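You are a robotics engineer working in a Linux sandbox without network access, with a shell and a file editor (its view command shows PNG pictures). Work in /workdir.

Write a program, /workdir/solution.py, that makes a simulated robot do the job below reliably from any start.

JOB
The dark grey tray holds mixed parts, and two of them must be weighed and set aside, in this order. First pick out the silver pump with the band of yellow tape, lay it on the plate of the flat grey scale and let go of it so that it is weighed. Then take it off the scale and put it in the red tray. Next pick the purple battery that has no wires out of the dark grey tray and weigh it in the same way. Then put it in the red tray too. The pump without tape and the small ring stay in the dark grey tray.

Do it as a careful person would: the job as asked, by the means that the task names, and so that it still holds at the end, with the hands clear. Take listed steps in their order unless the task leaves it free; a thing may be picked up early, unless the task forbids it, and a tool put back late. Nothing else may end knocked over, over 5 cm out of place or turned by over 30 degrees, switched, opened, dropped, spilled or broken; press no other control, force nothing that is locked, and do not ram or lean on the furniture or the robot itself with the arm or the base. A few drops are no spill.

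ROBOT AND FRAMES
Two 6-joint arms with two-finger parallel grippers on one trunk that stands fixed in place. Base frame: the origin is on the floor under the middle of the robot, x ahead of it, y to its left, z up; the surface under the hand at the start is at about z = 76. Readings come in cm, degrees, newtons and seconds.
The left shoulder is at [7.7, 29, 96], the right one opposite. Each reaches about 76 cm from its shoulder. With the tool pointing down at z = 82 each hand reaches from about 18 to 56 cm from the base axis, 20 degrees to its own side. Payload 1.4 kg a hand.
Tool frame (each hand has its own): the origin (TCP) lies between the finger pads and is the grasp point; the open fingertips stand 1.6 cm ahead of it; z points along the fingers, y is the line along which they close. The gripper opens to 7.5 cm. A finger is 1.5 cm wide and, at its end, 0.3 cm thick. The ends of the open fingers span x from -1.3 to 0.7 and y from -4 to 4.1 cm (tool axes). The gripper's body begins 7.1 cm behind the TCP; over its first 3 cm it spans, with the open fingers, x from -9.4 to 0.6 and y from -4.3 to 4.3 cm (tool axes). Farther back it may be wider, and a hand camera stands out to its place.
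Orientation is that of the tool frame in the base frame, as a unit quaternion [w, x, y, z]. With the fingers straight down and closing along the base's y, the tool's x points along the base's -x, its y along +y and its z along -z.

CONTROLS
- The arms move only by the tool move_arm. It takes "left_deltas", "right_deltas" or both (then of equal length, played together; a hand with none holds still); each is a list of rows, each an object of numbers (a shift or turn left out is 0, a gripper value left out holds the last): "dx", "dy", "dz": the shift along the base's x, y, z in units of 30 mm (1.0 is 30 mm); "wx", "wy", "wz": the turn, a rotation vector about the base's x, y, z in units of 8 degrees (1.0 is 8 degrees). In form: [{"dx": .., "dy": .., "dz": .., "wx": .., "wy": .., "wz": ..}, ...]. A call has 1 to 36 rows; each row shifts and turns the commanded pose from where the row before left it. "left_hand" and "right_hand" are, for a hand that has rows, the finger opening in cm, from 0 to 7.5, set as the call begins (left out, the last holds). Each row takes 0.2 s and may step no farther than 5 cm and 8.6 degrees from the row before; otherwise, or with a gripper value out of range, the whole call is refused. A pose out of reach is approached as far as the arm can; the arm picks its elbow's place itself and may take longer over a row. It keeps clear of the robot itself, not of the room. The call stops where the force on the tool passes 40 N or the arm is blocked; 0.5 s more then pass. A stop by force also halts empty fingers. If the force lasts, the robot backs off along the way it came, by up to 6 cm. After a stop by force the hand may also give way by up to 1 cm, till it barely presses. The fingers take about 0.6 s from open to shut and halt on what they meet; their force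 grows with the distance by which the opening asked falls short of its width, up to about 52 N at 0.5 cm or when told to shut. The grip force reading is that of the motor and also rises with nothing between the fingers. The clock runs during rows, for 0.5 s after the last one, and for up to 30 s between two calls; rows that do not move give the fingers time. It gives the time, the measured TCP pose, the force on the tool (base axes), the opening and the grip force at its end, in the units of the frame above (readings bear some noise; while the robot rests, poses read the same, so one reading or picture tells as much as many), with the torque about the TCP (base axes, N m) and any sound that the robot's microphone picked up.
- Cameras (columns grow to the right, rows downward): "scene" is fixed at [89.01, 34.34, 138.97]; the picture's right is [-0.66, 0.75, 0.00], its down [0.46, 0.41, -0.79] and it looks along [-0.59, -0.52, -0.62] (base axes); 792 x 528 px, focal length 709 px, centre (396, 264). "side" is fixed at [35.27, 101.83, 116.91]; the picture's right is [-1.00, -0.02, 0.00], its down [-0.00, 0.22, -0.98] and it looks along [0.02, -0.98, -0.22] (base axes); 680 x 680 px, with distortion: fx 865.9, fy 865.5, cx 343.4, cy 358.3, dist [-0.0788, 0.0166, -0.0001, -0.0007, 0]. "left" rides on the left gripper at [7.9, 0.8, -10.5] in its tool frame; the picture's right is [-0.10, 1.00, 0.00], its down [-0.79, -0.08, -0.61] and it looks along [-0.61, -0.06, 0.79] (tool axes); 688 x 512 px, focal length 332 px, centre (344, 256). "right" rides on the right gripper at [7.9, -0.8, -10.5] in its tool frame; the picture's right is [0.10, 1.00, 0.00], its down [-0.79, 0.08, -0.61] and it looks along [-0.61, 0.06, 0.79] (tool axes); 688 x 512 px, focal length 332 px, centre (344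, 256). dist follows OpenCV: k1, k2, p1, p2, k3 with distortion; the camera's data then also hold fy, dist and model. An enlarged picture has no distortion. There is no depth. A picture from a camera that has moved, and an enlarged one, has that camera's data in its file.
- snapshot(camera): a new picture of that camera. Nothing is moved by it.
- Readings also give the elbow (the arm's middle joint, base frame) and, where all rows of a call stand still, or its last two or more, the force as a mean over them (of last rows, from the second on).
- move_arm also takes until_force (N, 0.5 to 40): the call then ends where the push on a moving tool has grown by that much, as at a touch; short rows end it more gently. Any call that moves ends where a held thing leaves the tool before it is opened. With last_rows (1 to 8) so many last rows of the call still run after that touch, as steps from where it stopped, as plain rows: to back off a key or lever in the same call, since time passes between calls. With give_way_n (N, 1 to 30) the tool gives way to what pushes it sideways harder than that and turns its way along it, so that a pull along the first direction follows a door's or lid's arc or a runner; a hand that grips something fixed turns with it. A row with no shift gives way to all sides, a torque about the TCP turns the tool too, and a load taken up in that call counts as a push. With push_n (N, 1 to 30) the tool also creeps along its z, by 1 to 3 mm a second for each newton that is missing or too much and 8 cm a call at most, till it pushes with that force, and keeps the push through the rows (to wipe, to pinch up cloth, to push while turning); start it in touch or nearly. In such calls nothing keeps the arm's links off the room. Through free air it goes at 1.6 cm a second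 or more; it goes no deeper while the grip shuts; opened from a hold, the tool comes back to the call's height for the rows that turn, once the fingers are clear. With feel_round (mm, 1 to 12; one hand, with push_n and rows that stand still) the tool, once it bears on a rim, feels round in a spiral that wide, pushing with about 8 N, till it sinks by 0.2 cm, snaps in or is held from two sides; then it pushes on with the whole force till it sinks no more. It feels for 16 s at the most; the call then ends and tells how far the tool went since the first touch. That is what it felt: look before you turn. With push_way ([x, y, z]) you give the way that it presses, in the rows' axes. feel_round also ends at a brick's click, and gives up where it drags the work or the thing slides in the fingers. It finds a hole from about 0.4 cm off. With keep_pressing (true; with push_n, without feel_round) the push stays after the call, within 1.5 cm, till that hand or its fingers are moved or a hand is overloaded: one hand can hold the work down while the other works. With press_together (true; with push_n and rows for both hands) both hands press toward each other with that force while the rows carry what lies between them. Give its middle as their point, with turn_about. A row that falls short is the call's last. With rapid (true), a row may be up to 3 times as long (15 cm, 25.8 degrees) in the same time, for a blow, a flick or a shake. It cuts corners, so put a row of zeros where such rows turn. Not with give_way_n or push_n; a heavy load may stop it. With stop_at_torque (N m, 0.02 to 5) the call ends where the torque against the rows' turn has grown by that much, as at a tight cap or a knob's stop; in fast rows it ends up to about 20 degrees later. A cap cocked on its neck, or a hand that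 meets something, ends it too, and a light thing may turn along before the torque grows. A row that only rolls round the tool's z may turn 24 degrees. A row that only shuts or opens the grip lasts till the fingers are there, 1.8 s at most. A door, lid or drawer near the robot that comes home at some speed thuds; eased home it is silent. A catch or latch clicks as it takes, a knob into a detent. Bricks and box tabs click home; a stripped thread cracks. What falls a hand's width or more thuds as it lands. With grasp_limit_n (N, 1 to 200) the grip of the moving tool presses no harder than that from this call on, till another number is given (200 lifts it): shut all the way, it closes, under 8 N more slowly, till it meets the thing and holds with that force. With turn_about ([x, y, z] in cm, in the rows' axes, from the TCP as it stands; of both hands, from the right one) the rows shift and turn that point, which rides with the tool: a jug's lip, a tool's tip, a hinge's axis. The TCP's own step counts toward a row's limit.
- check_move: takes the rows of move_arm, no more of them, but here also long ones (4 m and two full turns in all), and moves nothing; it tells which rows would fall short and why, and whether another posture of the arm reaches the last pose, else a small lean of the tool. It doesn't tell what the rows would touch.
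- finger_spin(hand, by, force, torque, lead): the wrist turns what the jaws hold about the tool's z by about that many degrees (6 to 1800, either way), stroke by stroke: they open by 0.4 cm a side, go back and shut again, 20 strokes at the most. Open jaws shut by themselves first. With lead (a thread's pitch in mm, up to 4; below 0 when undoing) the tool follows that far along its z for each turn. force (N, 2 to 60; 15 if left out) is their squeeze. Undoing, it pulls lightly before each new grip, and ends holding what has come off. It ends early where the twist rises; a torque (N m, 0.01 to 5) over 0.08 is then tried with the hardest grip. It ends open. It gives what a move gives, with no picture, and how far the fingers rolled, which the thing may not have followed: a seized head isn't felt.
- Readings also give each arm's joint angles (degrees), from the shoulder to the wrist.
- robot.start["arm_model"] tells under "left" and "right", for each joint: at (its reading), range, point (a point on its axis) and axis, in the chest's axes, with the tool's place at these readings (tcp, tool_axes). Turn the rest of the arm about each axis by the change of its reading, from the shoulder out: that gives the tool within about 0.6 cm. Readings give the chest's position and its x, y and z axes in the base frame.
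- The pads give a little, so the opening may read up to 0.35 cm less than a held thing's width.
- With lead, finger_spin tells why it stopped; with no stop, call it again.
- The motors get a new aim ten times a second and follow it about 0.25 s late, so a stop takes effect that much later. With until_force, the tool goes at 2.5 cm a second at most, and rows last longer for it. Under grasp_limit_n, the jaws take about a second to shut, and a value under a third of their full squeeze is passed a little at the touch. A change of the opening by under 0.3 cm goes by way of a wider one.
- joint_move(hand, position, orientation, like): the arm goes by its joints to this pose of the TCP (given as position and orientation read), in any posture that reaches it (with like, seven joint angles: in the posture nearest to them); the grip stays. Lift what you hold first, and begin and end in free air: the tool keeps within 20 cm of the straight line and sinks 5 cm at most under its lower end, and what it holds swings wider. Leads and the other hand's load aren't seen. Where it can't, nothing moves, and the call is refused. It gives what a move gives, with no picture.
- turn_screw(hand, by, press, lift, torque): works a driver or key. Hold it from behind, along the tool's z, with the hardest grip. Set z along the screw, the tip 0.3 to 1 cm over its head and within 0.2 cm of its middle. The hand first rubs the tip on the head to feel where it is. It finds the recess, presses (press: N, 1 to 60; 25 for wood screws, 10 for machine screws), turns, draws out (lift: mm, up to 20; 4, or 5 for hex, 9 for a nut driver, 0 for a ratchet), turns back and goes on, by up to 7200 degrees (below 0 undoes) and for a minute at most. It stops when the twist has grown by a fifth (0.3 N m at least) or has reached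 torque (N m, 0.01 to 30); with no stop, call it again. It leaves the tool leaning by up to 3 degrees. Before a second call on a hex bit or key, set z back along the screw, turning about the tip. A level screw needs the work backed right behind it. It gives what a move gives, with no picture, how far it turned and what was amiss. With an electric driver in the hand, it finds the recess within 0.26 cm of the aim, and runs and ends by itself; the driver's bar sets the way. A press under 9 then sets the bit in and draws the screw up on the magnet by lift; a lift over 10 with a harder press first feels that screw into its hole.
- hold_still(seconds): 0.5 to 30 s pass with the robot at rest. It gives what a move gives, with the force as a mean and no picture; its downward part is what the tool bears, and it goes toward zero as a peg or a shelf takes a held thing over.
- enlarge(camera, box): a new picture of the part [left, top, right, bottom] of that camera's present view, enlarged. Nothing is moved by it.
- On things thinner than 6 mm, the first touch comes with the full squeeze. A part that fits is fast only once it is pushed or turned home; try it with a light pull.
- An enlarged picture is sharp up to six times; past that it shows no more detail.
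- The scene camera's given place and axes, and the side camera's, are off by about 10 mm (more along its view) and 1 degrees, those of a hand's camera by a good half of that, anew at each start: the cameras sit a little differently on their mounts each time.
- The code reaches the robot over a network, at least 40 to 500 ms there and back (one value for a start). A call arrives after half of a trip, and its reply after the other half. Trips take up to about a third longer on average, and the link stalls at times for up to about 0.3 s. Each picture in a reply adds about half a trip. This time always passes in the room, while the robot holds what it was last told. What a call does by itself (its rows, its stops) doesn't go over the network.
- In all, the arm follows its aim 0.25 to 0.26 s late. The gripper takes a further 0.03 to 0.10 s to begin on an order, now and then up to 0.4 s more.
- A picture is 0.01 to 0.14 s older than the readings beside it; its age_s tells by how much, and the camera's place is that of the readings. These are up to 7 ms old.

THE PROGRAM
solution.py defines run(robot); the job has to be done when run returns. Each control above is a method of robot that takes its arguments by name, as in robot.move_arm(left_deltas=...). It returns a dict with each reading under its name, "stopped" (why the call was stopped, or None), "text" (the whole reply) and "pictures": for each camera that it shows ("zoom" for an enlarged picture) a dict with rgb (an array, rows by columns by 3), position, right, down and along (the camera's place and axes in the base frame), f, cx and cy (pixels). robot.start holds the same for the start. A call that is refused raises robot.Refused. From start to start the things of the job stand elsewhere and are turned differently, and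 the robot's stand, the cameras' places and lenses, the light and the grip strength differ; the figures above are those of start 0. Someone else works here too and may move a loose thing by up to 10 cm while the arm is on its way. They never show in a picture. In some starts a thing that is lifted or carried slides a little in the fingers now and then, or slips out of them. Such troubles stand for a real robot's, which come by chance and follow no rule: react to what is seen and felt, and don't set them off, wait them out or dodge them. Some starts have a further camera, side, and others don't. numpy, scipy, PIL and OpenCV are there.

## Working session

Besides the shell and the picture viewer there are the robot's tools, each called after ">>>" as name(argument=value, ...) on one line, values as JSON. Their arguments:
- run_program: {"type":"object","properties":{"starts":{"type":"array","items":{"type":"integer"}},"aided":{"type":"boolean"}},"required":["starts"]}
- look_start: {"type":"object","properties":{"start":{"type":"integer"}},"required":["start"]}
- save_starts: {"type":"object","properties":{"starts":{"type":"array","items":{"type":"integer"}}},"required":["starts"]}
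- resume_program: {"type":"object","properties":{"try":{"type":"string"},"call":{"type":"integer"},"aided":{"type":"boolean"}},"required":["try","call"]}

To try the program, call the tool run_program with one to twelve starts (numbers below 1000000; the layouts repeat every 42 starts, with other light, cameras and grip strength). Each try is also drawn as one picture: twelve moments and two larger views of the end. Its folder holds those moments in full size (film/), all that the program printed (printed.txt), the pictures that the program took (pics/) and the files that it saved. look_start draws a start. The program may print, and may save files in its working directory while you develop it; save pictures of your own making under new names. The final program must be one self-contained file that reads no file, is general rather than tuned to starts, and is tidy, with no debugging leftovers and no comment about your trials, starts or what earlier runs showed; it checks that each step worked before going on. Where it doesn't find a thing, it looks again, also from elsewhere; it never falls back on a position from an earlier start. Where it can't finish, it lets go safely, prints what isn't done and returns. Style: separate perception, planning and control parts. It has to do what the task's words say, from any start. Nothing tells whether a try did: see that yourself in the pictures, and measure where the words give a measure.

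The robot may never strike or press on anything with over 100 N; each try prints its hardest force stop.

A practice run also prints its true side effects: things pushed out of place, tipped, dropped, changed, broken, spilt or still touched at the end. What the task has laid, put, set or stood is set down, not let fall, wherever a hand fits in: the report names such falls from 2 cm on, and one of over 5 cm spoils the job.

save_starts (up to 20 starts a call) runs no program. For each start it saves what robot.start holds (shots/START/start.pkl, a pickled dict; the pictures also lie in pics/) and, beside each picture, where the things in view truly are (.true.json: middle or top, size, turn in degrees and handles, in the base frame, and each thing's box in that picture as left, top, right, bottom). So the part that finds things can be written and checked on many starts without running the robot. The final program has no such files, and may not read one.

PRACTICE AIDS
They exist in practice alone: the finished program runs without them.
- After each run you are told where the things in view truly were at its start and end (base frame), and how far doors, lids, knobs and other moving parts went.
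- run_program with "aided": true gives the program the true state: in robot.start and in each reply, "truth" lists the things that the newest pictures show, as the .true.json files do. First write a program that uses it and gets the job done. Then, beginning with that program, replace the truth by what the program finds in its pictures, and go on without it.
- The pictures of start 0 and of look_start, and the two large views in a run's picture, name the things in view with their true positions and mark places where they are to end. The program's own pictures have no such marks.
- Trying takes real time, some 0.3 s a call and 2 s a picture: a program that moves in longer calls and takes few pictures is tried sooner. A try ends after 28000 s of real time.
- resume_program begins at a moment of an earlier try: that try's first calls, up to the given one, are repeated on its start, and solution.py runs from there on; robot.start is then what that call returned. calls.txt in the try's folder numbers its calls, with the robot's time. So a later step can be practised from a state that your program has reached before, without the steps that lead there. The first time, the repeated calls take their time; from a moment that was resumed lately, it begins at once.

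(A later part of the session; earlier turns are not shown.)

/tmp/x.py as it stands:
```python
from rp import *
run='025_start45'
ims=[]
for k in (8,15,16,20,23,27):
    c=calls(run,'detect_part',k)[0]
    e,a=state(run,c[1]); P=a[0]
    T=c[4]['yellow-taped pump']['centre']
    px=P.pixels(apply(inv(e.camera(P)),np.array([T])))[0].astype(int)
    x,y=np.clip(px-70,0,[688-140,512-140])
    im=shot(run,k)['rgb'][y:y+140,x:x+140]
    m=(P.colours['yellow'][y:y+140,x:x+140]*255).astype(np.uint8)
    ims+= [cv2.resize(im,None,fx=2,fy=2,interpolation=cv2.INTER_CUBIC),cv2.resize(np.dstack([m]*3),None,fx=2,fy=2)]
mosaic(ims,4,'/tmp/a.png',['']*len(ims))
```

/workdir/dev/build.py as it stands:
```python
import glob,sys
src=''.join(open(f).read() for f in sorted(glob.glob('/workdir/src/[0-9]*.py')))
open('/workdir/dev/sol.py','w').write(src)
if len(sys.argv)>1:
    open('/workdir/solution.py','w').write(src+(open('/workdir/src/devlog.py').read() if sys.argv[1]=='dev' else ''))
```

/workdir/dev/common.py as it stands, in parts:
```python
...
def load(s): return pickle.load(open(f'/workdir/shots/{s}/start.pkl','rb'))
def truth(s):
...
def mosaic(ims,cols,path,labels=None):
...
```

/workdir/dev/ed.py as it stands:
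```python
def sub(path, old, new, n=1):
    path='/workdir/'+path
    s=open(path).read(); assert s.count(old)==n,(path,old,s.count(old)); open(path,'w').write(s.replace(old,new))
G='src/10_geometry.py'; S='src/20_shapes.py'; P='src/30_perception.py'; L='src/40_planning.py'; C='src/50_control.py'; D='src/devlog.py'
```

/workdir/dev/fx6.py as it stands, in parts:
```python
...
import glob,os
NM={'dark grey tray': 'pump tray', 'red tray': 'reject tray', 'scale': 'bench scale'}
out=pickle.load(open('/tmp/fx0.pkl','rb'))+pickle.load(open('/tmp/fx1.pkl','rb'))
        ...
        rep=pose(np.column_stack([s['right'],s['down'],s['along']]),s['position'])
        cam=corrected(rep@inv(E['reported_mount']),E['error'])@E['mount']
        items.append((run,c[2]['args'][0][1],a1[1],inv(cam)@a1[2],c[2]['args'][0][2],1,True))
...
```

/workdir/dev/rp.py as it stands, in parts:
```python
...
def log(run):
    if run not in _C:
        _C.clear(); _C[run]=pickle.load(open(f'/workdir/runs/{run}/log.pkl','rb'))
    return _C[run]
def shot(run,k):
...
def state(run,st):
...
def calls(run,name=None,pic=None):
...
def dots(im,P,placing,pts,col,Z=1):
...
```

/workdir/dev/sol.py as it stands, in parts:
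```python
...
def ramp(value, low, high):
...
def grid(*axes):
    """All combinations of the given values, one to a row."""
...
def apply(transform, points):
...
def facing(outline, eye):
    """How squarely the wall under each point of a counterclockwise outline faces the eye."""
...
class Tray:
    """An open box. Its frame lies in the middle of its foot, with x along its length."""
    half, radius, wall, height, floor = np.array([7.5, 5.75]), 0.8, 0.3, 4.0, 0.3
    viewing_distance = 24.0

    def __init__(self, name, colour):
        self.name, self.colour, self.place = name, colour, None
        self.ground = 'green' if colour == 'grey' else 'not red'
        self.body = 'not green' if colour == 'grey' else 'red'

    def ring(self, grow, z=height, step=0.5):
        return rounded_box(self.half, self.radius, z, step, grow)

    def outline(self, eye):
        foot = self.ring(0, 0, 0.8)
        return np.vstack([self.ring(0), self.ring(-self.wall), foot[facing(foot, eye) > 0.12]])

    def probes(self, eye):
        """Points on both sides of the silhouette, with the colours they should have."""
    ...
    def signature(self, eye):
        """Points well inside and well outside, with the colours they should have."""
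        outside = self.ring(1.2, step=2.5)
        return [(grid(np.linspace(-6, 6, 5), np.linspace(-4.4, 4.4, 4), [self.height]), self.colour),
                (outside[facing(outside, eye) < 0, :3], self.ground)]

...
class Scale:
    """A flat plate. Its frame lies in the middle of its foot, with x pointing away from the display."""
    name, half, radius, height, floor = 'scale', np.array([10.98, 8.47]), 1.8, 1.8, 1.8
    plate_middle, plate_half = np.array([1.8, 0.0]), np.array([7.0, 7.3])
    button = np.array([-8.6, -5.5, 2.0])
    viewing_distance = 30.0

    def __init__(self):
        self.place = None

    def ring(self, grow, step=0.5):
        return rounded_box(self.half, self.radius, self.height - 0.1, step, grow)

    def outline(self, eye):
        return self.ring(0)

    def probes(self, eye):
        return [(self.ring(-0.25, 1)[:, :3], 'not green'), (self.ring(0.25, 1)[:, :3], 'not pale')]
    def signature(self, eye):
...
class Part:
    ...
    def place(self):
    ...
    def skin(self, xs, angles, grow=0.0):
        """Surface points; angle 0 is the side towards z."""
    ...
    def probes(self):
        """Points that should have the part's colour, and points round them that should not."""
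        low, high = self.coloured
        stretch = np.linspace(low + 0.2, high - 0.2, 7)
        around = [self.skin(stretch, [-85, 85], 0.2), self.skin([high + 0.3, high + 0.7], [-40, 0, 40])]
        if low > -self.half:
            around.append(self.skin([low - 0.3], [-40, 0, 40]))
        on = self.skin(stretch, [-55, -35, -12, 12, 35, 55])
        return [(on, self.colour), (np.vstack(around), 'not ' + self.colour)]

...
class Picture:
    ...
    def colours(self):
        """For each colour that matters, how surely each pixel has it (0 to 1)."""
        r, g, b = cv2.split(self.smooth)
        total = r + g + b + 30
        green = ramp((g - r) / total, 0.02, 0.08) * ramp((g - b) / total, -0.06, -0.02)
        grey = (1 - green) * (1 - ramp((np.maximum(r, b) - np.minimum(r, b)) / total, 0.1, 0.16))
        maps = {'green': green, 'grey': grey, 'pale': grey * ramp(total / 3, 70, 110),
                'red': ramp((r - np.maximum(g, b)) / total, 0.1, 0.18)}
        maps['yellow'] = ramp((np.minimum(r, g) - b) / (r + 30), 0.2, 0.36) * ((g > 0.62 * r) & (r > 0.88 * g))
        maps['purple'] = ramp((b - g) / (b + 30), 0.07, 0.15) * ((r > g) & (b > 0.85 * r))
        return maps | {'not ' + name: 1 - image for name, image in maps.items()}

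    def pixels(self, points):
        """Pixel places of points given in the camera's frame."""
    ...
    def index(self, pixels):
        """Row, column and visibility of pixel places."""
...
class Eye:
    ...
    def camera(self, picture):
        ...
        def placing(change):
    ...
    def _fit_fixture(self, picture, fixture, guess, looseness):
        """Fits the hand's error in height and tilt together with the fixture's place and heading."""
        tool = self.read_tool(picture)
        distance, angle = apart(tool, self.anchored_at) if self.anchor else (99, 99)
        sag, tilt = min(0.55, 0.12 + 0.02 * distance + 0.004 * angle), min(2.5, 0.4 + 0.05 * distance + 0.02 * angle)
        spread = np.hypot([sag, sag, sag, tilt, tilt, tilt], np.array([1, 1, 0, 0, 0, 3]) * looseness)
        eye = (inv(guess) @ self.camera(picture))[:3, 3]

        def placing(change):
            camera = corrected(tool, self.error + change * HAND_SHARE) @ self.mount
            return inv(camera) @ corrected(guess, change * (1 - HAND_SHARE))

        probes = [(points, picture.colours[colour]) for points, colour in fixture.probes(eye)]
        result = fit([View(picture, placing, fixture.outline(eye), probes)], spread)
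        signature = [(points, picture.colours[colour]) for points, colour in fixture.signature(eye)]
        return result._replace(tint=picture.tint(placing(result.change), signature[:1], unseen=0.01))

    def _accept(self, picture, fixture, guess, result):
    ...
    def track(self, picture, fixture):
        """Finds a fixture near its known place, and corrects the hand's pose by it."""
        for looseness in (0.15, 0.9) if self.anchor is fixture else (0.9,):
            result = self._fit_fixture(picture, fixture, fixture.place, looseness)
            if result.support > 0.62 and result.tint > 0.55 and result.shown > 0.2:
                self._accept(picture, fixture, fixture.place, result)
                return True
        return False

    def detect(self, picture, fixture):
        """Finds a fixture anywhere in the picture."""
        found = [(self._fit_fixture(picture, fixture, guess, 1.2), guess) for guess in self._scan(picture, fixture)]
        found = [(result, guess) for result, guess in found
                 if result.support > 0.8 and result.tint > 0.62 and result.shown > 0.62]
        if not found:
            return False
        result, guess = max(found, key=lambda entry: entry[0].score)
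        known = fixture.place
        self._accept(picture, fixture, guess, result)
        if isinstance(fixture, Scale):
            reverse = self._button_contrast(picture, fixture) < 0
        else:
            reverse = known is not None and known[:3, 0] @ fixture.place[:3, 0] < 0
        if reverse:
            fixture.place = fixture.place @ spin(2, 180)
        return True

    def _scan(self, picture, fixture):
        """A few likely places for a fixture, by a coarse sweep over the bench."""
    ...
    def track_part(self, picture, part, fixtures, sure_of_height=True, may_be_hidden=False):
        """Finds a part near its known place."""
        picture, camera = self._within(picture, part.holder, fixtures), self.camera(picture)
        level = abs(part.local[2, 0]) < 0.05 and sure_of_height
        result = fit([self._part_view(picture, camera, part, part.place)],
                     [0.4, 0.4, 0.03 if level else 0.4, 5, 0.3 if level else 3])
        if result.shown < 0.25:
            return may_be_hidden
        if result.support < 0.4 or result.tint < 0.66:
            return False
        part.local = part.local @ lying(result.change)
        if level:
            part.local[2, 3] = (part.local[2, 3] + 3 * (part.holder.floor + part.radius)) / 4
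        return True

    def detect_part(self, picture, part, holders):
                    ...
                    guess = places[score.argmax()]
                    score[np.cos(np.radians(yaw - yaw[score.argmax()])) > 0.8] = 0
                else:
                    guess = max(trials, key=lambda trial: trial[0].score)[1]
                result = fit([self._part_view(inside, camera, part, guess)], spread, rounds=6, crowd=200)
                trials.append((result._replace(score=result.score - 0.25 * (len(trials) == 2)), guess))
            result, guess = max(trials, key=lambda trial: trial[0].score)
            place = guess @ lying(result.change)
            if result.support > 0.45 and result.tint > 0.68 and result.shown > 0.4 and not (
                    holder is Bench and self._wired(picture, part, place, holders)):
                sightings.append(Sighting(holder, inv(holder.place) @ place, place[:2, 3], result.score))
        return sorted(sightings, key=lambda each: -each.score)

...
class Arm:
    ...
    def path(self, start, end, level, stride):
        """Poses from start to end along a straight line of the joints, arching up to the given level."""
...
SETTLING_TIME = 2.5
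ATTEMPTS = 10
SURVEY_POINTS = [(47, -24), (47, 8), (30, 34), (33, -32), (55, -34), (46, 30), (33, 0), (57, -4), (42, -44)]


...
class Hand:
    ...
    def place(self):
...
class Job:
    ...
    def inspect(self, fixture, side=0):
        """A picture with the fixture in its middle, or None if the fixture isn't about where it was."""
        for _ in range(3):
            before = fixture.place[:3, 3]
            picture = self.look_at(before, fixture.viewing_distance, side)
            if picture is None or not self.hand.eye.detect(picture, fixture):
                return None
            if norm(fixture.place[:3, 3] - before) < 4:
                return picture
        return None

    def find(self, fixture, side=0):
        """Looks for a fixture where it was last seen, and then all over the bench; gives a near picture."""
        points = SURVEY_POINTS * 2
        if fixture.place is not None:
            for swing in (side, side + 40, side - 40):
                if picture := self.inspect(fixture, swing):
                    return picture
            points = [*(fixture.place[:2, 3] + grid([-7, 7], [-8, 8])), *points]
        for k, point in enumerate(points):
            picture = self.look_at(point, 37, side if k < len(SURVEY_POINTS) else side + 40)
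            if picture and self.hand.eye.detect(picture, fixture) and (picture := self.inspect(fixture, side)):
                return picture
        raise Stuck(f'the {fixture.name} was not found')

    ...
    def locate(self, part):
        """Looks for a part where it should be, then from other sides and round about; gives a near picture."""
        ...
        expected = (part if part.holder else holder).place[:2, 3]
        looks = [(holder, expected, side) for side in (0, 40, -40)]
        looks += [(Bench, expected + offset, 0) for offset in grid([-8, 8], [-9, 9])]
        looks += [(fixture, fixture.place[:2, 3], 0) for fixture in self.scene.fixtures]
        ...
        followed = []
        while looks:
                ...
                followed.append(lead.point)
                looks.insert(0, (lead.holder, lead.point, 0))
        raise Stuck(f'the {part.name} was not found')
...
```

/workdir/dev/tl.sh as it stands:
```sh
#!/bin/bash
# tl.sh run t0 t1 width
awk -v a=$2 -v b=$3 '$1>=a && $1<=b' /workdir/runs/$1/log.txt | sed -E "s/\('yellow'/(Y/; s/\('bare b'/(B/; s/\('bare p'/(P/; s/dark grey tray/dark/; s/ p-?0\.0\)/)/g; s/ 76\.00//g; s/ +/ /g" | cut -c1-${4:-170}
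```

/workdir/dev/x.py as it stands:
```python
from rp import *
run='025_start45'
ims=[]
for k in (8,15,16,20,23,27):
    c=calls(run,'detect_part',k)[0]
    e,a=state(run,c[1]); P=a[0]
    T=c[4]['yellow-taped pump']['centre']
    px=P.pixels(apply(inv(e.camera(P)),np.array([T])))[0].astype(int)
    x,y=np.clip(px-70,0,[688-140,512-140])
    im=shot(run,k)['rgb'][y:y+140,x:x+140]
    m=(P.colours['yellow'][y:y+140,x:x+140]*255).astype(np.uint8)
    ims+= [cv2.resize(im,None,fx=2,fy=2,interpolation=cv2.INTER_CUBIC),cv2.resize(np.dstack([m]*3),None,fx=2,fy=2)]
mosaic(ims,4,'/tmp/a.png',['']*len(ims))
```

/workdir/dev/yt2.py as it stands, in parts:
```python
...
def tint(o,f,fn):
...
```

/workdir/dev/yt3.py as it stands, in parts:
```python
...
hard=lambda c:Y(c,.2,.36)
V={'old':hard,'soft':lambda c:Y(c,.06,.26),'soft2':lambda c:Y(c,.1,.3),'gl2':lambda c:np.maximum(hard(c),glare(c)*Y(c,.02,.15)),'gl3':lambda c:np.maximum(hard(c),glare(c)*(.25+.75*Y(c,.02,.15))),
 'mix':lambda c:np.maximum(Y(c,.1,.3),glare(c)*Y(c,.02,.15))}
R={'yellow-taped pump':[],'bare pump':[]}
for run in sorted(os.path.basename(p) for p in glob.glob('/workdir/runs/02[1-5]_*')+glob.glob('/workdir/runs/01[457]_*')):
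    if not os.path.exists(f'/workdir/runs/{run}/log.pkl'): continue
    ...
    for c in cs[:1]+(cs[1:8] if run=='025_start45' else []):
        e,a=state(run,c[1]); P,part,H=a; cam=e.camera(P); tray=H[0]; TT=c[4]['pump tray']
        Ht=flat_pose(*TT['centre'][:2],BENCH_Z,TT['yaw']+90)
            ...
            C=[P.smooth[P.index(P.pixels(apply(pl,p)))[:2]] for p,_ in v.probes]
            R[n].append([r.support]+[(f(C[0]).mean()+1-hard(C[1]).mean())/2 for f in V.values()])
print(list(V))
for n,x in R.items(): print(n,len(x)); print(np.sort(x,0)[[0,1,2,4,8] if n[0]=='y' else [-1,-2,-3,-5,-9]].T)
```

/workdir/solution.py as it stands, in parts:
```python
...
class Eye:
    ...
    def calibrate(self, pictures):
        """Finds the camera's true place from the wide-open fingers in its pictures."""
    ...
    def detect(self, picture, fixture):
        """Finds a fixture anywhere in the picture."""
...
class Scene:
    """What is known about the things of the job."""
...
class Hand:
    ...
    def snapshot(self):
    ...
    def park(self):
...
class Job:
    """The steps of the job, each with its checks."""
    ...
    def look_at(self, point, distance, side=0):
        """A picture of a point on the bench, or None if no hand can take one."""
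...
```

```bash
cd /workdir/dev; python3 - <<'E'
s=open('yt3.py').read()
s=s.replace("R[n].append(","""x,y=np.clip(P.pixels(pl[:3,3]).astype(int)-70,0,[548,372]); im=cv2.resize(shot(run,P.k)['rgb'],None,fx=2,fy=2,interpolation=cv2.INTER_CUBIC); dots(im,P,pl,v.probes[0][0],(255,0,0),2)
            if n[0]=='y': I.append(((V['soft'](C[0]).mean()+1-hard(C[1]).mean())/2,run+' %d'%P.k,im[2*y:2*y+280,2*x:2*x+280]))
            R[n].append(""").replace("R={","I=[];R={")
s=s[:s.index("print(list")]+"I.sort(key=lambda i:i[0]); mosaic([i[2] for i in I[:5]],5,'/tmp/a.png',['%s %.2f'%(i[1],i[0]) for i in I[:5]])"
open('x.py','w').write(s)
E
python3 x.py
```

```text
(no output)
```

View /tmp/a.png

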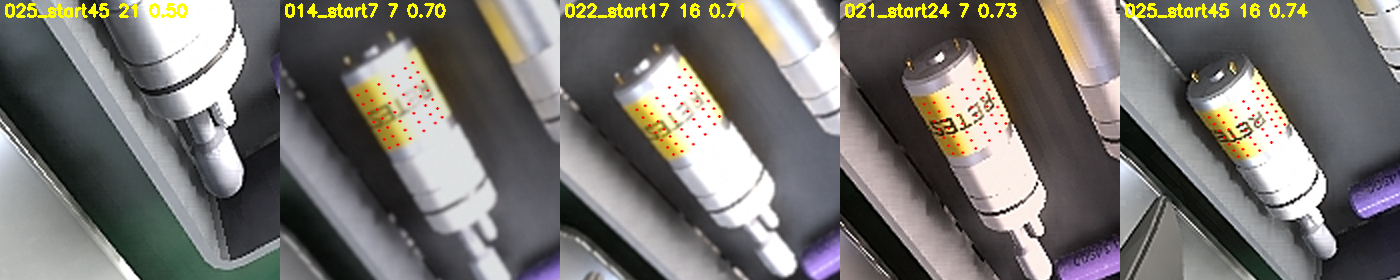

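```bash
cd /workdir/dev; cat > e1.py <<'E'
from ed import *
sub(P,"""        maps['yellow'] = ramp((np.minimum(r, g) - b) / (r + 30), 0.2, 0.36) * ((g > 0.62 * r) & (r > 0.88 * g))
        maps['purple'] = ramp((b - g) / (b + 30), 0.07, 0.15) * ((r > g) & (b > 0.85 * r))
        return maps | {'not ' + name: 1 - image for name, image in maps.items()}
""","""        smooth = np.uint8(~self.edges | (self.contrast < 3 * self.faint))
        maps['plain'] = maps['pale'] * ramp(cv2.distanceTransform(smooth, cv2.DIST_L2, 3), 3, 9)
        yellow = (np.minimum(r, g) - b) / (r + 30) * ((g > 0.62 * r) & (r > 0.88 * g))
        maps['yellow'], maps['faintly yellow'] = ramp(yellow, 0.2, 0.36), ramp(yellow, 0.06, 0.26)
        maps['purple'] = maps['faintly purple'] = ramp((b - g) / (b + 30), 0.07, 0.15) * ((r > g) & (b > 0.85 * r))
        return maps | {'not ' + name: 1 - image for name, image in maps.items()}
""")
sub(S,"""        on = self.skin(stretch, [-55, -35, -12, 12, 35, 55])
        return [(on, self.colour), (np.vstack(around), 'not ' + self.colour)]""",
"""        on = self.skin(stretch, [-62, -42, -18, 18, 42, 62])
        return [(on, 'faintly ' + self.colour), (np.vstack(around), 'not ' + self.colour)]""")
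sub(P,"result.support < 0.4 or result.tint < 0.66","result.support < 0.4 or result.tint < 0.64")
sub(P,"result.tint > 0.68 and result.shown > 0.4","result.tint > 0.66 and result.shown > 0.4")
# fixtures
sub(S,"""    viewing_distance = 24.0

    def __init__(self, name, colour):
        self.name, self.colour, self.place = name, colour, None
        self.ground = 'green' if colour == 'grey' else 'not red'
        self.body = 'not green' if colour == 'grey' else 'red'
""","""    face = grid(np.linspace(-6, 6, 5), np.linspace(-4.4, 4.4, 4), [height])
    viewing_distance = 24.0

    def __init__(self, name, colour):
        self.name, self.colour, self.finish, self.place = name, colour, colour, None
        self.body, self.ground, self.purity = ('red', 'not red', 0.6) if colour == 'red' else ('not green', 'green', 0.8)
""")
sub(S,"""        return [(grid(np.linspace(-6, 6, 5), np.linspace(-4.4, 4.4, 4), [self.height]), self.colour),
                (outside[facing(outside, eye) < 0, :3], self.ground)]""",
"""        return [(self.face, self.colour), (outside[facing(outside, eye) < 0, :3], self.ground)]""")
sub(S,'''    """An open box. Its frame lies in the middle of its foot, with x along its length."""''',
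'''    """An open box. Its frame lies in the middle of its foot, with x along its length.

    To tell it from things of a like size, a share (`purity`) of the points of its `face` must show its `finish`.
    """''')
sub(S,"""    viewing_distance = 30.0

    def __init__(self):
        self.place = None
""","""    face = grid(np.linspace(-9, 9, 10), np.linspace(-6.5, 6.5, 8), [height])
    viewing_distance = 30.0

    def __init__(self):
        self.finish, self.purity, self.place = 'plain', 0.53, None
""")
sub(P,"""        signature = [(points, picture.colours[colour]) for points, colour in fixture.signature(eye)]
        return result._replace(tint=picture.tint(placing(result.change), signature[:1], unseen=0.01))
""","""        face = [(fixture.face, picture.colours[fixture.finish])]
        return result._replace(tint=picture.tint(placing(result.change), face, unseen=0.01))
""")
sub(P,"result.support > 0.62 and result.tint > 0.55 and","result.support > 0.62 and result.tint > 0.65 * fixture.purity and")
sub(P,"result.support > 0.8 and result.tint > 0.62 and","result.support > 0.8 and result.tint > fixture.purity and")
E
python3 e1.py; python3 build.py; sed -i "s/^V={.*/V={'old':hard,'soft':lambda c:Y(c,.06,.26),/" yt3.py; python3 yt3.py | cut -c1-60 | sed -n '1,5p;8,12p'
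```

```text
['old', 'soft', 'mix']
yellow-taped pump 45
[[0.61 0.61 0.62 0.62 0.64]
 [0.5  0.65 0.67 0.69 0.73]
 [0.5  0.75 0.75 0.76 0.8 ]
[[0.76 0.75 0.73 0.73 0.7 ]
 [0.57 0.57 0.55 0.55 0.54]
 [0.64 0.63 0.63 0.63 0.62]
 [0.62 0.61 0.61 0.6  0.59]]
```

```bash
cd /workdir/dev; cat > e2.py <<'E'
from ed import *
sub(P,"result.support < 0.4 or result.tint < 0.64","result.support < 0.4 or result.tint < 0.65")
sub(P,"result.tint > 0.66 and result.shown > 0.4","result.tint > 0.68 and result.shown > 0.4")
sub(C,"""                looks.insert(0, (lead.holder, lead.point, 0))""","""                looks[:0] = [(lead.holder, lead.point, side) for side in SIDES]""")
sub(C,"""for side in (0, 40, -40)]
        looks +=""","""for side in SIDES]
        looks +=""")
sub(C,"""ATTEMPTS = 10
""","""ATTEMPTS = 10
SIDES = (0, 40, -40)
""")
sub(C,"""            for swing in (side, side + 40, side - 40):
                if picture := self.inspect(fixture, swing):""","""            for swing in SIDES:
                if picture := self.inspect(fixture, side + swing):""")
E
python3 e2.py; python3 build.py; cat > cc.py <<'E'
from rp import *
import glob,os
NM={'dark grey tray': 'pump tray', 'red tray': 'reject tray', 'scale': 'bench scale'}
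R={'scale':[],'dark grey tray':[]}
for run in sorted(os.path.basename(p) for p in glob.glob('/workdir/runs/02[1-5]_*')+glob.glob('/workdir/runs/01[0457]_*')):
    if not os.path.exists(f'/workdir/runs/{run}/log.pkl'): continue
    done=set()
    for c in calls(run,'detect'):
        a0,a1=c[1]['args'][1],c[2]['args'][1]; T=c[4].get(NM[a1[1]]); k=c[2]['args'][0][1]
        if k<4 or a1[1] not in R or a1[2] is None or (a0[2] is not None and np.allclose(a0[2],a1[2])) or not T or norm(a1[2][:2,3]-T['centre'][:2])>4: continue
        key=(a1[1],round(c[2]['eye']['reported_mount'][1,3]))
        if key in done: continue
        done.add(key)
        e,a=state(run,c[2]); P=a[0]; row,col,seen=P.index(P.pixels(apply(inv(e.camera(P))@a[1].place,a[1].face)))
        r,g,b=np.median(P.smooth[row,col][seen],0); t=r+g+b+30
        R[a1[1]].append([(g-r)/t,(r-b)/t,(g-b)/t,t/3])
np.set_printoptions(precision=3)
for n,x in R.items(): print(n,len(x)); print(np.percentile(x,[0,5,50,95,100],axis=0).T)
E
python3 cc.py
```

```text
scale 69
[[ -0.032  -0.022  -0.      0.013   0.031]
 [ -0.047  -0.024  -0.      0.034   0.048]
 [ -0.037  -0.017   0.      0.015   0.023]
 [153.658 156.802 188.445 221.804 223.907]]
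dark grey tray 62
[[ -0.043  -0.03   -0.001   0.014   0.026]
 [ -0.125  -0.067  -0.024   0.021   0.04 ]
 [ -0.119  -0.063  -0.021   0.005   0.01 ]
 [ 37.128  54.274  87.783 117.346 138.641]]
```

```bash
cd /workdir/dev; cat > x.py <<'E'
from rp import *
out=pickle.load(open('/tmp/fxf.pkl','rb'))
for o in sorted([o for o in out if o['name']!='scale' and o['d']>8 and o['r'][3]>.6 and norm(o['placing'][:3,3])<38],key=lambda o:-o['r'][1])[:8]: print(o['run'],o['k'],np.array(o['r'][1:4]),'%.0f'%norm(o['placing'][:3,3]),o['place'][:2,3])
E
python3 x.py; grep -h "detect pic.* dark" ../runs/022_start15/log.txt ../runs/015_start2/log.txt | cut -c1-130 | head -12
```

```text
025_start45 27 [0.63 1.   0.81] 36 [59.96 -2.59]
025_start64 61 [0.62 1.   0.72] 31 [50.6  -2.69]
025_start45 15 [0.61 1.   0.64] 35 [59.97 -2.56]
025_start64 81 [0.6  1.   0.75] 31 [50.58 -2.61]
   1.5   detect pic0 dark grey tray True 92/67/97 59/50/64 91/66/98 (43.78 10.63 76.00 y-1.5 p0.0) TRUE (45.00 12.00 76.00 y0.0 p0
  27.1   detect pic6 dark grey tray True 85/90/93 62/92/64 50/46/70 (45.21 12.12 76.00 y-2.4 p0.0) TRUE (45.00 12.00 76.00 y0.0 p0
  30.7   detect pic7 dark grey tray True 89/91/91 46/51/67 65/77/69 (45.21 12.33 76.00 y-2.2 p0.0) TRUE (45.00 12.00 76.00 y0.0 p0
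 190.7   detect pic34 dark grey tray True 96/93/92 56/50/56 44/77/83 (45.15 12.18 76.00 y-2.3 p0.0) TRUE (45.00 12.00 76.00 y0.0 p
   3.0   detect pic0 dark grey tray True 96/78/97 48/67/84 78/77/43 (40.10 18.10 76.00 y1.6 p0.0) TRUE (40.00 17.00 76.00 y0.0 p0.
  26.9   detect pic6 dark grey tray True 94/88/90 51/74/72 94/88/90 (40.14 17.39 76.00 y1.6 p0.0) TRUE (40.00 17.00 76.00 y0.0 p0.
  30.4   detect pic7 dark grey tray True 95/90/92 57/86/51 95/88/92 (40.13 17.33 76.00 y1.5 p0.0) TRUE (40.00 17.00 76.00 y0.0 p0.
 172.4   detect pic35 dark grey tray True 95/88/93 50/75/74 68/65/57 (40.16 17.43 76.00 y1.7 p0.0) TRUE (40.00 17.00 76.00 y0.0 p0
```

```bash
cd /workdir/dev; python3 - <<'E'
from common import *
import collections
C=collections.defaultdict(list)
for s in range(30):
    for n,t in truth(s).items():
        if 'centre' in t: C[n].append(t['centre'][:2])
for n,v in C.items(): print(n,len(v),np.min(v,0),np.max(v,0))
E
cat > /tmp/exp.py <<'E'

def _survey(robot):
    job = Job(robot)
    for hand in job.hands:
        hand.park(); hand.eye.calibrate([hand.first_picture, hand.snapshot()])
    for p in [(58, 28), (60, 47), (70, 5), (70,-18), (60, -45), (50,-55)]:
        for d, side in ((24, 0), (24, 40), (30, -40)):
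            try:
                picture = job.look_at(np.array(p, float), d, side)
            except Setback: continue
            if picture:
                for f in Scene().fixtures:
                    e = job.hand.eye.error
                    job.hand.eye.detect(picture, f); job.hand.eye.error = e; job.hand.eye.anchor = None
    job.hand.park()
run = _survey
E
cat ../src/[1-5]0*.py /tmp/exp.py ../src/devlog.py > ../solution.py
```

```text
yellow-taped pump 30 [28.6  4.5] [50. 35.]
reject tray 30 [ 28.1 -40.9] [60.9  3.6]
bare battery cell 30 [30.8  6.9] [55.4 40.5]
bare pump 30 [24.6  9.6] [49.4 38.2]
bench scale tare button 30 [ 39.4 -15.5] [49.4 20.4]
pump tray 30 [26.9  7. ] [50.  36.8]
spare bottle collar 23 [27.9 11.1] [55.6 43.6]
bench scale 30 [ 44.5 -10. ] [58.  30.4]
charger power switch 25 [26.6 20. ] [62.6 54.9]
charger contact slide 17 [25.  28.6] [64.  65.5]
tester vent valve 21 [52.6 41.3] [62.6 51.3]
tester run button 20 [52.6 46.7] [62.6 56.7]
black cell lead 3 [48.5 10.6] [64.2 49.4]
red cell lead 3 [46.9 14.2] [65.6 52.9]
laid-out set's battery cell 3 [51.9  6.5] [64.9 46.9]
laid-out set's intake weight 6 [ 64.9 -20.8] [ 69.9 -10.7]
black motor lead 2 [47.4 55.7] [47.4 55.7]
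laid-out set's pump 2 [53.7 50.9] [53.7 50.9]
tester clamp slide 5 [60.2 56.4] [65.2 61.4]
intake tube 4 [ 65.7 -15.7] [ 70.7 -10.7]
laid-out set's bottle collar 1 [66.7 -5.9] [66.7 -5.9]
```

>>> run_program(starts=[52,44,49,57], aided=true)

```text
start 52: the program ran to its end; ended at 110 s after 43 calls; force stops 0; side effects: none; picture: runs/026_start52/film.png
truly, at the start (base frame, cm): yellow-taped pump middle [45.0, 4.5, 77.5], turned -4.0 degrees; bench scale pan top [54.8, -10.0, 77.8], turned -90.0 degrees; reject tray middle [37.7, -35.3, 78.0], turned -121.0 degrees; bare battery cell middle [50.4, 6.9, 77.0], turned -89.0 degrees; bench scale tare button middle [44.4, -15.5, 77.9], slid to -0.0 (shut 0.0, open 0.2); tester vent valve middle [57.6, 41.3, 80.9], turned to 0.0 degrees (shut 0.0, open 90.0); bench scale middle [53.0, -10.0, 76.9], turned -90.0 degrees; tester run button middle [57.6, 46.7, 80.2], slid to -0.0 (shut 0.0, open 0.3); pump tray middle [45.0, 7.0, 78.0], turned -90.0 degrees; bare pump middle [44.4, 9.6, 77.5], turned 0.0 degrees; charger power switch middle [57.6, 20.0, 80.5], turned to 0.0 degrees (shut 0.0, open 90.0); charger contact slide middle [64.0, 28.6, 81.4], slid to 1.6 (shut 0.0, open 1.6); spare bottle collar middle [50.6, 11.1, 77.1], turned -90.0 degrees; tester clamp slide middle [65.2, 56.4, 81.9], slid to 2.0 (shut 0.0, open 2.0)
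truly, at the end (base frame, cm): yellow-taped pump middle [45.0, 4.5, 77.5], turned -4.0 degrees; bench scale pan top [54.8, -10.0, 77.8], turned -90.0 degrees; reject tray middle [37.7, -35.3, 78.0], turned -121.0 degrees; bare battery cell middle [50.4, 6.9, 77.0], turned -89.0 degrees; bench scale tare button middle [44.4, -15.5, 77.9], slid to -0.0 (shut 0.0, open 0.2); bare pump middle [44.4, 9.6, 77.5], turned 0.0 degrees; charger power switch middle [57.6, 20.0, 80.5], turned to 0.0 degrees (shut 0.0, open 90.0); charger contact slide middle [64.0, 28.6, 81.4], slid to 1.6 (shut 0.0, open 1.6); spare bottle collar middle [50.6, 11.1, 77.1], turned -90.0 degrees; pump tray middle [45.0, 7.0, 78.0], turned -90.0 degrees
truly, parts that move: bench scale tare button slides from 0 (shut) to 2 (open) mm: -0 at the start, -0 to -0 on the way, -0 at the end; tester vent valve turns from 0 (shut) to 90 (open) degrees: 0 at the start, 0 to 0 on the way, 0 at the end; tester run button slides from 0 (shut) to 3 (open) mm: -0 at the start, -0 to -0 on the way, -0 at the end; charger power switch turns from 0 (shut) to 90 (open) degrees: 0 at the start, 0 to 0 on the way, 0 at the end; charger contact slide slides from 0 (shut) to 16 (open) mm: 16 at the start, 16 to 16 on the way, 16 at the end; tester clamp slide slides from 0 (shut) to 20 (open) mm: 20 at the start, 20 to 20 on the way, 20 at the end; line mains switch turns from 0 (shut) to 90 (open) degrees: 90 at the start, 90 to 90 on the way, 90 at the end; green start button slides from 0 (shut) to 3 (open) mm: -0 at the start, -0 to -0 on the way, -0 at the end

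start 44: the program ran to its end; ended at 110 s after 43 calls; force stops 0; side effects: none; picture: runs/026_start44/film.png
truly, at the start (base frame, cm): yellow-taped pump middle [40.0, 14.5, 77.5], turned -4.0 degrees; bench scale pan top [49.8, 0.0, 77.8], turned -90.0 degrees; reject tray middle [28.1, -16.5, 78.0], turned 1.0 degrees; bare battery cell middle [45.4, 16.9, 77.0], turned -89.0 degrees; bare pump middle [39.4, 19.6, 77.5], turned 0.0 degrees; bench scale tare button middle [39.4, -5.5, 77.9], slid to -0.0 (shut 0.0, open 0.2); pump tray middle [40.0, 17.0, 78.0], turned -90.0 degrees; spare bottle collar middle [45.6, 21.1, 77.1], turned -90.0 degrees; bench scale middle [48.0, 0.0, 76.9], turned -90.0 degrees; charger power switch middle [52.6, 30.0, 80.5], turned to 0.0 degrees (shut 0.0, open 90.0); laid-out set's intake weight middle [64.9, -10.8, 76.7], turned 90.0 degrees; charger contact slide middle [59.0, 38.6, 81.4], slid to 1.6 (shut 0.0, open 1.6); intake tube middle [65.7, -5.7, 76.8]; black cell lead middle [64.2, 10.6, 76.3]; red cell lead middle [65.6, 14.2, 76.4]; laid-out set's battery cell middle [64.9, 6.5, 76.7], turned 90.0 degrees
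truly, at the end (base frame, cm): yellow-taped pump middle [40.0, 14.5, 77.5], turned -4.0 degrees; bench scale pan top [49.8, 0.0, 77.8], turned -90.0 degrees; reject tray middle [28.1, -16.5, 78.0], turned 1.0 degrees; bare battery cell middle [45.4, 16.9, 77.0], turned -89.0 degrees; bare pump middle [39.4, 19.6, 77.5], turned 0.0 degrees; spare bottle collar middle [45.6, 21.1, 77.1], turned -90.0 degrees; pump tray middle [40.0, 17.0, 78.0], turned -90.0 degrees; bench scale tare button middle [39.4, -5.5, 77.9], slid to -0.0 (shut 0.0, open 0.2); lowest housing shell middle [58.8, -58.9, 76.9], turned -130.0 degrees
truly, parts that move: bench scale tare button slides from 0 (shut) to 2 (open) mm: -0 at the start, -0 to -0 on the way, -0 at the end; charger power switch turns from 0 (shut) to 90 (open) degrees: 0 at the start, 0 to 0 on the way, 0 at the end; charger contact slide slides from 0 (shut) to 16 (open) mm: 16 at the start, 16 to 16 on the way, 16 at the end; tester vent valve turns from 0 (shut) to 90 (open) degrees: 0 at the start, 0 to 0 on the way, 0 at the end; tester run button slides from 0 (shut) to 3 (open) mm: -0 at the start, -0 to -0 on the way, -0 at the end; tester clamp slide slides from 0 (shut) to 20 (open) mm: 20 at the start, 20 to 20 on the way, 20 at the end; red stop button slides from 0 (shut) to 3 (open) mm: -0 at the start, -0 to -0 on the way, -0 at the end; green start button slides from 0 (shut) to 3 (open) mm: -0 at the start, -0 to -0 on the way, -0 at the end

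start 49: the program ran to its end; ended at 74 s after 43 calls; force stops 0; side effects: none; picture: runs/026_start49/film.png
truly, at the start (base frame, cm): yellow-taped pump middle [28.6, 35.0, 77.5], turned 41.0 degrees; bench scale pan top [45.8, 31.7, 77.8], turned -45.0 degrees; reject tray middle [41.6, 2.2, 78.0], turned -178.0 degrees; bare battery cell middle [30.8, 40.5, 77.0], turned -44.0 degrees; bare pump middle [24.6, 38.2, 77.5], turned 45.0 degrees; pump tray middle [26.9, 36.8, 78.0], turned -45.0 degrees; spare bottle collar middle [27.9, 43.6, 77.1], turned -45.0 degrees; bench scale middle [44.5, 30.4, 76.9], turned -45.0 degrees; bench scale tare button middle [42.4, 20.4, 77.9], slid to -0.0 (shut 0.0, open 0.2); charger power switch middle [26.6, 54.9, 80.5], turned to 0.0 degrees (shut 0.0, open 90.0); black cell lead middle [48.5, 49.4, 76.3]; laid-out set's battery cell middle [51.9, 46.9, 76.7], turned 135.0 degrees; red cell lead middle [46.9, 52.9, 76.4]; charger contact slide middle [25.0, 65.5, 81.4], slid to 1.6 (shut 0.0, open 1.6); black motor lead middle [47.4, 55.7, 76.9]; laid-out set's pump middle [53.7, 50.9, 77.2], turned -45.0 degrees
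truly, at the end (base frame, cm): yellow-taped pump middle [28.6, 35.0, 77.5], turned 41.0 degrees; bench scale pan top [45.8, 31.7, 77.8], turned -45.0 degrees; reject tray middle [41.6, 2.2, 78.0], turned -178.0 degrees; bare battery cell middle [30.8, 40.5, 77.0], turned -44.0 degrees; spare bottle collar middle [27.9, 43.6, 77.1], turned -45.0 degrees; bare pump middle [24.6, 38.2, 77.5], turned 45.0 degrees; pump tray middle [26.9, 36.8, 78.0], turned -45.0 degrees; charger power switch middle [26.6, 54.9, 80.5], turned to 0.0 degrees (shut 0.0, open 90.0); bench scale middle [44.5, 30.4, 76.9], turned -45.0 degrees; charger contact slide middle [25.0, 65.5, 81.4], slid to 1.6 (shut 0.0, open 1.6); red cell lead middle [46.9, 52.9, 76.4]; black cell lead middle [48.5, 49.4, 76.3]; black motor lead middle [47.4, 55.7, 76.9]; bench scale tare button middle [42.4, 20.4, 77.9], slid to -0.0 (shut 0.0, open 0.2); laid-out set's switch panel middle [44.9, 59.0, 76.4], turned 45.0 degrees; laid-out set's battery cell middle [51.9, 46.9, 76.7], turned 135.0 degrees
truly, parts that move: bench scale tare button slides from 0 (shut) to 2 (open) mm: -0 at the start, -0 to -0 on the way, -0 at the end; charger power switch turns from 0 (shut) to 90 (open) degrees: 0 at the start, 0 to 0 on the way, 0 at the end; charger contact slide slides from 0 (shut) to 16 (open) mm: 16 at the start, 16 to 16 on the way, 16 at the end; counter zero button slides from 0 (shut) to 3 (open) mm: -0 at the start, -0 to -0 on the way, -0 at the end; red stop button slides from 0 (shut) to 3 (open) mm: -0 at the start, -0 to -0 on the way, -0 at the end; green start button slides from 0 (shut) to 3 (open) mm: -0 at the start, -0 to -0 on the way, -0 at the end

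start 57: the program ran to its end; ended at 108 s after 43 calls; force stops 0; side effects: none; picture: runs/026_start57/film.png
truly, at the start (base frame, cm): yellow-taped pump middle [45.0, 9.5, 77.5], turned -4.0 degrees; bench scale pan top [54.8, -5.0, 77.8], turned -90.0 degrees; reject tray middle [44.0, -24.5, 78.0], turned -43.0 degrees; bare battery cell middle [50.4, 11.9, 77.0], turned -89.0 degrees; bench scale tare button middle [44.4, -10.5, 77.9], slid to -0.0 (shut 0.0, open 0.2); bench scale middle [53.0, -5.0, 76.9], turned -90.0 degrees; tester vent valve middle [57.6, 46.3, 80.9], turned to 0.0 degrees (shut 0.0, open 90.0); tester run button middle [57.6, 51.7, 80.2], slid to -0.0 (shut 0.0, open 0.3); pump tray middle [45.0, 12.0, 78.0], turned -90.0 degrees; bare pump middle [44.4, 14.6, 77.5], turned 0.0 degrees; charger power switch middle [57.6, 25.0, 80.5], turned to 0.0 degrees (shut 0.0, open 90.0); charger contact slide middle [64.0, 33.6, 81.4], slid to 1.6 (shut 0.0, open 1.6); spare bottle collar middle [50.6, 16.1, 77.1], turned -90.0 degrees
truly, at the end (base frame, cm): yellow-taped pump middle [45.0, 9.5, 77.5], turned -4.0 degrees; bench scale pan top [54.8, -5.0, 77.8], turned -90.0 degrees; reject tray middle [44.0, -24.5, 78.0], turned -43.0 degrees; bare battery cell middle [50.4, 11.9, 77.0], turned -89.0 degrees; tester vent valve middle [57.6, 46.3, 80.9], turned to 0.0 degrees (shut 0.0, open 90.0); tester run button middle [57.6, 51.7, 80.2], slid to -0.0 (shut 0.0, open 0.3); bare pump middle [44.4, 14.6, 77.5], turned 0.0 degrees; charger power switch middle [57.6, 25.0, 80.5], turned to 0.0 degrees (shut 0.0, open 90.0); pump tray middle [45.0, 12.0, 78.0], turned -90.0 degrees; spare bottle collar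 middle [50.6, 16.1, 77.1], turned -90.0 degrees; bench scale tare button middle [44.4, -10.5, 77.9], slid to -0.0 (shut 0.0, open 0.2); charger contact slide middle [64.0, 33.6, 81.4], slid to 1.6 (shut 0.0, open 1.6)
truly, parts that move: bench scale tare button slides from 0 (shut) to 2 (open) mm: -0 at the start, -0 to -0 on the way, -0 at the end; tester vent valve turns from 0 (shut) to 90 (open) degrees: 0 at the start, 0 to 0 on the way, 0 at the end; tester run button slides from 0 (shut) to 3 (open) mm: -0 at the start, -0 to -0 on the way, -0 at the end; charger power switch turns from 0 (shut) to 90 (open) degrees: 0 at the start, 0 to 0 on the way, 0 at the end; charger contact slide slides from 0 (shut) to 16 (open) mm: 16 at the start, 16 to 16 on the way, 16 at the end; tester clamp slide slides from 0 (shut) to 20 (open) mm: 20 at the start, 20 to 20 on the way, 20 at the end; green start button slides from 0 (shut) to 3 (open) mm: -0 at the start, -0 to -0 on the way, -0 at the end; line mains switch turns from 0 (shut) to 90 (open) degrees: 90 at the start, 90 to 90 on the way, 90 at the end
```

```bash
cd /workdir/dev; python3 - <<'E'
import re,glob
A={}
for p in glob.glob('/workdir/runs/026_*/log.txt'):
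    for l in open(p):
        m=re.search(r'detect pic(\d+) (dark grey tray|red tray|scale) (True|False) ([\d/ ]*)(.*)',l)
        if m:
            t=re.search(r'\(([-\d.]+) ([-\d.]+) .*TRUE \(([-\d.]+) ([-\d.]+)',m[5])
            if t and abs(float(t[1])-float(t[3]))+abs(float(t[2])-float(t[4]))<4: continue
            for x in re.findall(r'(\d+)/(\d+)/(\d+)',m[4]):
                x=tuple(map(int,x))
                if x[2]>62: A.setdefault(m[2],[]).append((x,m[3],p[18:25],m[1]))
for k,v in A.items(): print(k,len(v),sorted(v)[::-1][:9])
E
```

```text
dark grey tray 141 [((83, 67, 96), 'False', 'start52', '12'), ((80, 67, 82), 'False', 'start57', '11'), ((78, 72, 66), 'False', 'start52', '17'), ((76, 68, 76), 'False', 'start49', '5'), ((71, 65, 69), 'False', 'start52', '9'), ((71, 48, 67), 'False', 'start49', '14'), ((70, 70, 70), 'False', 'start44', '16'), ((70, 49, 63), 'False', 'start49', '11'), ((67, 65, 94), 'False', 'start57', '13')]
scale 104 [((87, 80, 94), 'False', 'start52', '9'), ((86, 82, 94), 'False', 'start52', '9'), ((86, 80, 95), 'False', 'start52', '9'), ((78, 65, 67), 'False', 'start52', '14'), ((75, 77, 84), 'False', 'start52', '8'), ((74, 85, 87), 'False', 'start57', '8'), ((74, 78, 88), 'False', 'start52', '7'), ((73, 87, 77), 'False', 'start44', '15'), ((70, 87, 86), 'False', 'start57', '7')]
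```

```bash
cd /workdir/dev; cat > x.py <<'E'
from rp import *
for run,k,nm in (('026_start52',12,0),('026_start57',11,0),('026_start52',17,0),('026_start49',5,0),('026_start52',9,1),('026_start52',14,1),('026_start57',8,1)):
    c=calls(run,'detect',k)[nm]; e,a=state(run,c[1]); P,f=a
    rs=[(e._fit_fixture(P,f,g,1.2),g) for g in e._scan(P,f)]
    r,g=max(rs,key=lambda x:x[0].support*(x[0].shown>.6)); print(run,k,f.name,np.array(r[1:]),g[:2,3])
E
python3 x.py
```

```text
026_start52 12 dark grey tray [0.83 0.78 0.96 0.92] [ 79.4 -13.2]
026_start57 11 dark grey tray [0.8  0.81 0.82 0.85] [ 78.  -17.4]
026_start52 17 dark grey tray [0.78 0.79 0.66 0.92] [ 64. -65.]
026_start49 5 dark grey tray [0.76 0.91 0.76 0.84] [78.  35.8]
026_start52 9 scale [0.87 0.37 0.94 1.17] [65.4 48.4]
026_start52 14 scale [0.78 0.08 0.67 0.94] [65.4 31.6]
026_start57 8 scale [0.74 0.38 0.87 1.14] [62.6 52.6]
```

```bash
cd /workdir/dev; cat > x.py <<'E'
from rp import *
import glob,os
out=pickle.load(open('/tmp/fxf.pkl','rb'))
for name in ('dark grey tray','scale'):
    S=[o for o in out if o['name']==name and o['r'][1]>.8 and o['r'][3]>.62]
    print(name,'true',np.percentile([o['r'][4] for o in S if o['d']<3],[0,5,20,50]),'false',np.sort([o['r'][4] for o in S if o['d']>8])[::-1][:5])
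R=[]
for run in sorted(os.path.basename(p) for p in glob.glob('/workdir/runs/02[125]_*')):
    for c in [c for c in calls(run,'detect') if c[1]['args'][1][1]=='dark grey tray' and c[1]['args'][0][1]>4][:3]:
        e,a=state(run,c[2]); P,f=a
        if f.place is None or norm(f.place[:2,3]-c[4]['pump tray']['centre'][:2])>3: continue
        r=e._fit_fixture(P,f,f.place,1.2)
        if r.shown>.62: R.append([*r[1:],norm(e.camera(P)[:3,3]-f.place[:3,3])])
print(len(R)); print(np.percentile(R,[0,2,5,20,50],axis=0).T)
E
python3 x.py
```

```text
dark grey tray true [0.84 0.89 0.94 1.03] false [0.88 0.87 0.85]
scale true [1.02 1.2  1.33 1.39] false [1.19 1.18 1.15 1.14 1.13]
76
[[ 0.81  0.82  0.85  0.9   0.93]
 [ 0.86  0.87  0.88  0.91  0.95]
 [ 0.84  0.87  0.89  0.91  0.93]
 [ 1.04  1.07  1.13  1.27  1.34]
 [24.11 24.21 24.33 24.93 25.12]]
```

```bash
cd /workdir/dev; cat > e3.py <<'E'
from ed import *
sub(P,'''    def detect(self, picture, fixture):
        """Finds a fixture anywhere in the picture."""''','''    def detect(self, picture, fixture, strict=False):
        """Finds a fixture anywhere in the picture. Only a strict look, from near by, is to be trusted."""''')
sub(P,"""        found = [(result, guess) for result, guess in found
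                 if result.support > 0.8 and result.tint > fixture.purity and result.shown > 0.62]""",
"""        found = [(result, guess) for result, guess in found if result.support > 0.77 and result.shown > 0.62
                 and result.tint > fixture.purity and result.score > (0.98 if strict else 0.89)]""")
sub(S,"('not green', 'green', 0.8)","('not green', 'green', 0.7)")
sub(C,"not self.hand.eye.detect(picture, fixture):\n                return None","not self.hand.eye.detect(picture, fixture, strict=True):\n                return None")
E
python3 e3.py; python3 build.py; ./tl.sh 025_start46 0 999 150 | grep -n "DROP\|SETBACK\|PLAN grasp" | head -20
```

```text
40: 34.5 PLAN grasp taped pump -> scale ('right', '[-0.59 0.11 1.27 yaw0.0 roll-5.0 pitch25.0]', 'open 3.54', array([ 46.63, 57.18, 63.7 , 47.37, 112.71,
83: 71.6 DROP ('taped pump', 'scale', 'source', 1.0, -7.1, 0) 0.05953957730979541
94: 81.6 SETBACK test drop
107: 86.6 PLAN grasp taped pump -> scale ('right', '[-0.00 -0.99 1.90 yaw90.0 roll0.0 pitch25.0]', 'open 7.58', array([ 32.66, 49.75, 77.02, 38.73, 69.42,
227: 184.9 PLAN grasp taped pump -> red tray ('right', '[-0.34 -0.11 1.26 yaw-0.0 roll5.0 pitch15.0]', 'open 3.90', array([19.92, 54.1 , 65.48, 46.79, 98.
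332: 266.0 PLAN grasp bare battery -> scale ('right', '[-1.11 0.25 1.40 yaw0.0 roll-10.0 pitch25.0]', 'open 1.68', array([ 38.14, 62.06, 56.56, 38.22, 76.
377: 303.5 SETBACK stopped in row 7 (right hand): the held thing left the tool; the commanded pose is now the measured one
399: 319.8 PLAN grasp bare battery -> scale ('left', '[-0.55 0.47 1.45 yaw-0.0 roll-15.0 pitch20.0]', 'open 2.13', array([30.03, 45.51, 88.55, 21.73, 95.7
498: 400.3 PLAN grasp bare battery -> red tray ('right', '[-0.45 0.00 1.23 yaw-0.0 roll0.0 pitch20.0]', 'open 2.94', array([26.43, 53.6 , 68.23, 38.16, 89
556: 447.2 DROP ('bare battery', 'red tray', 'target', 0, 6.6, 0) 0.21207977163729094
567: 457.0 SETBACK test drop
582: 462.9 PLAN grasp bare battery -> red tray ('right', '[0.15 1.29 1.21 yaw-90.0 roll0.0 pitch35.0]', 'open 5.50', array([ 13.23, 37.1 , 106.46, 13.72, 
```

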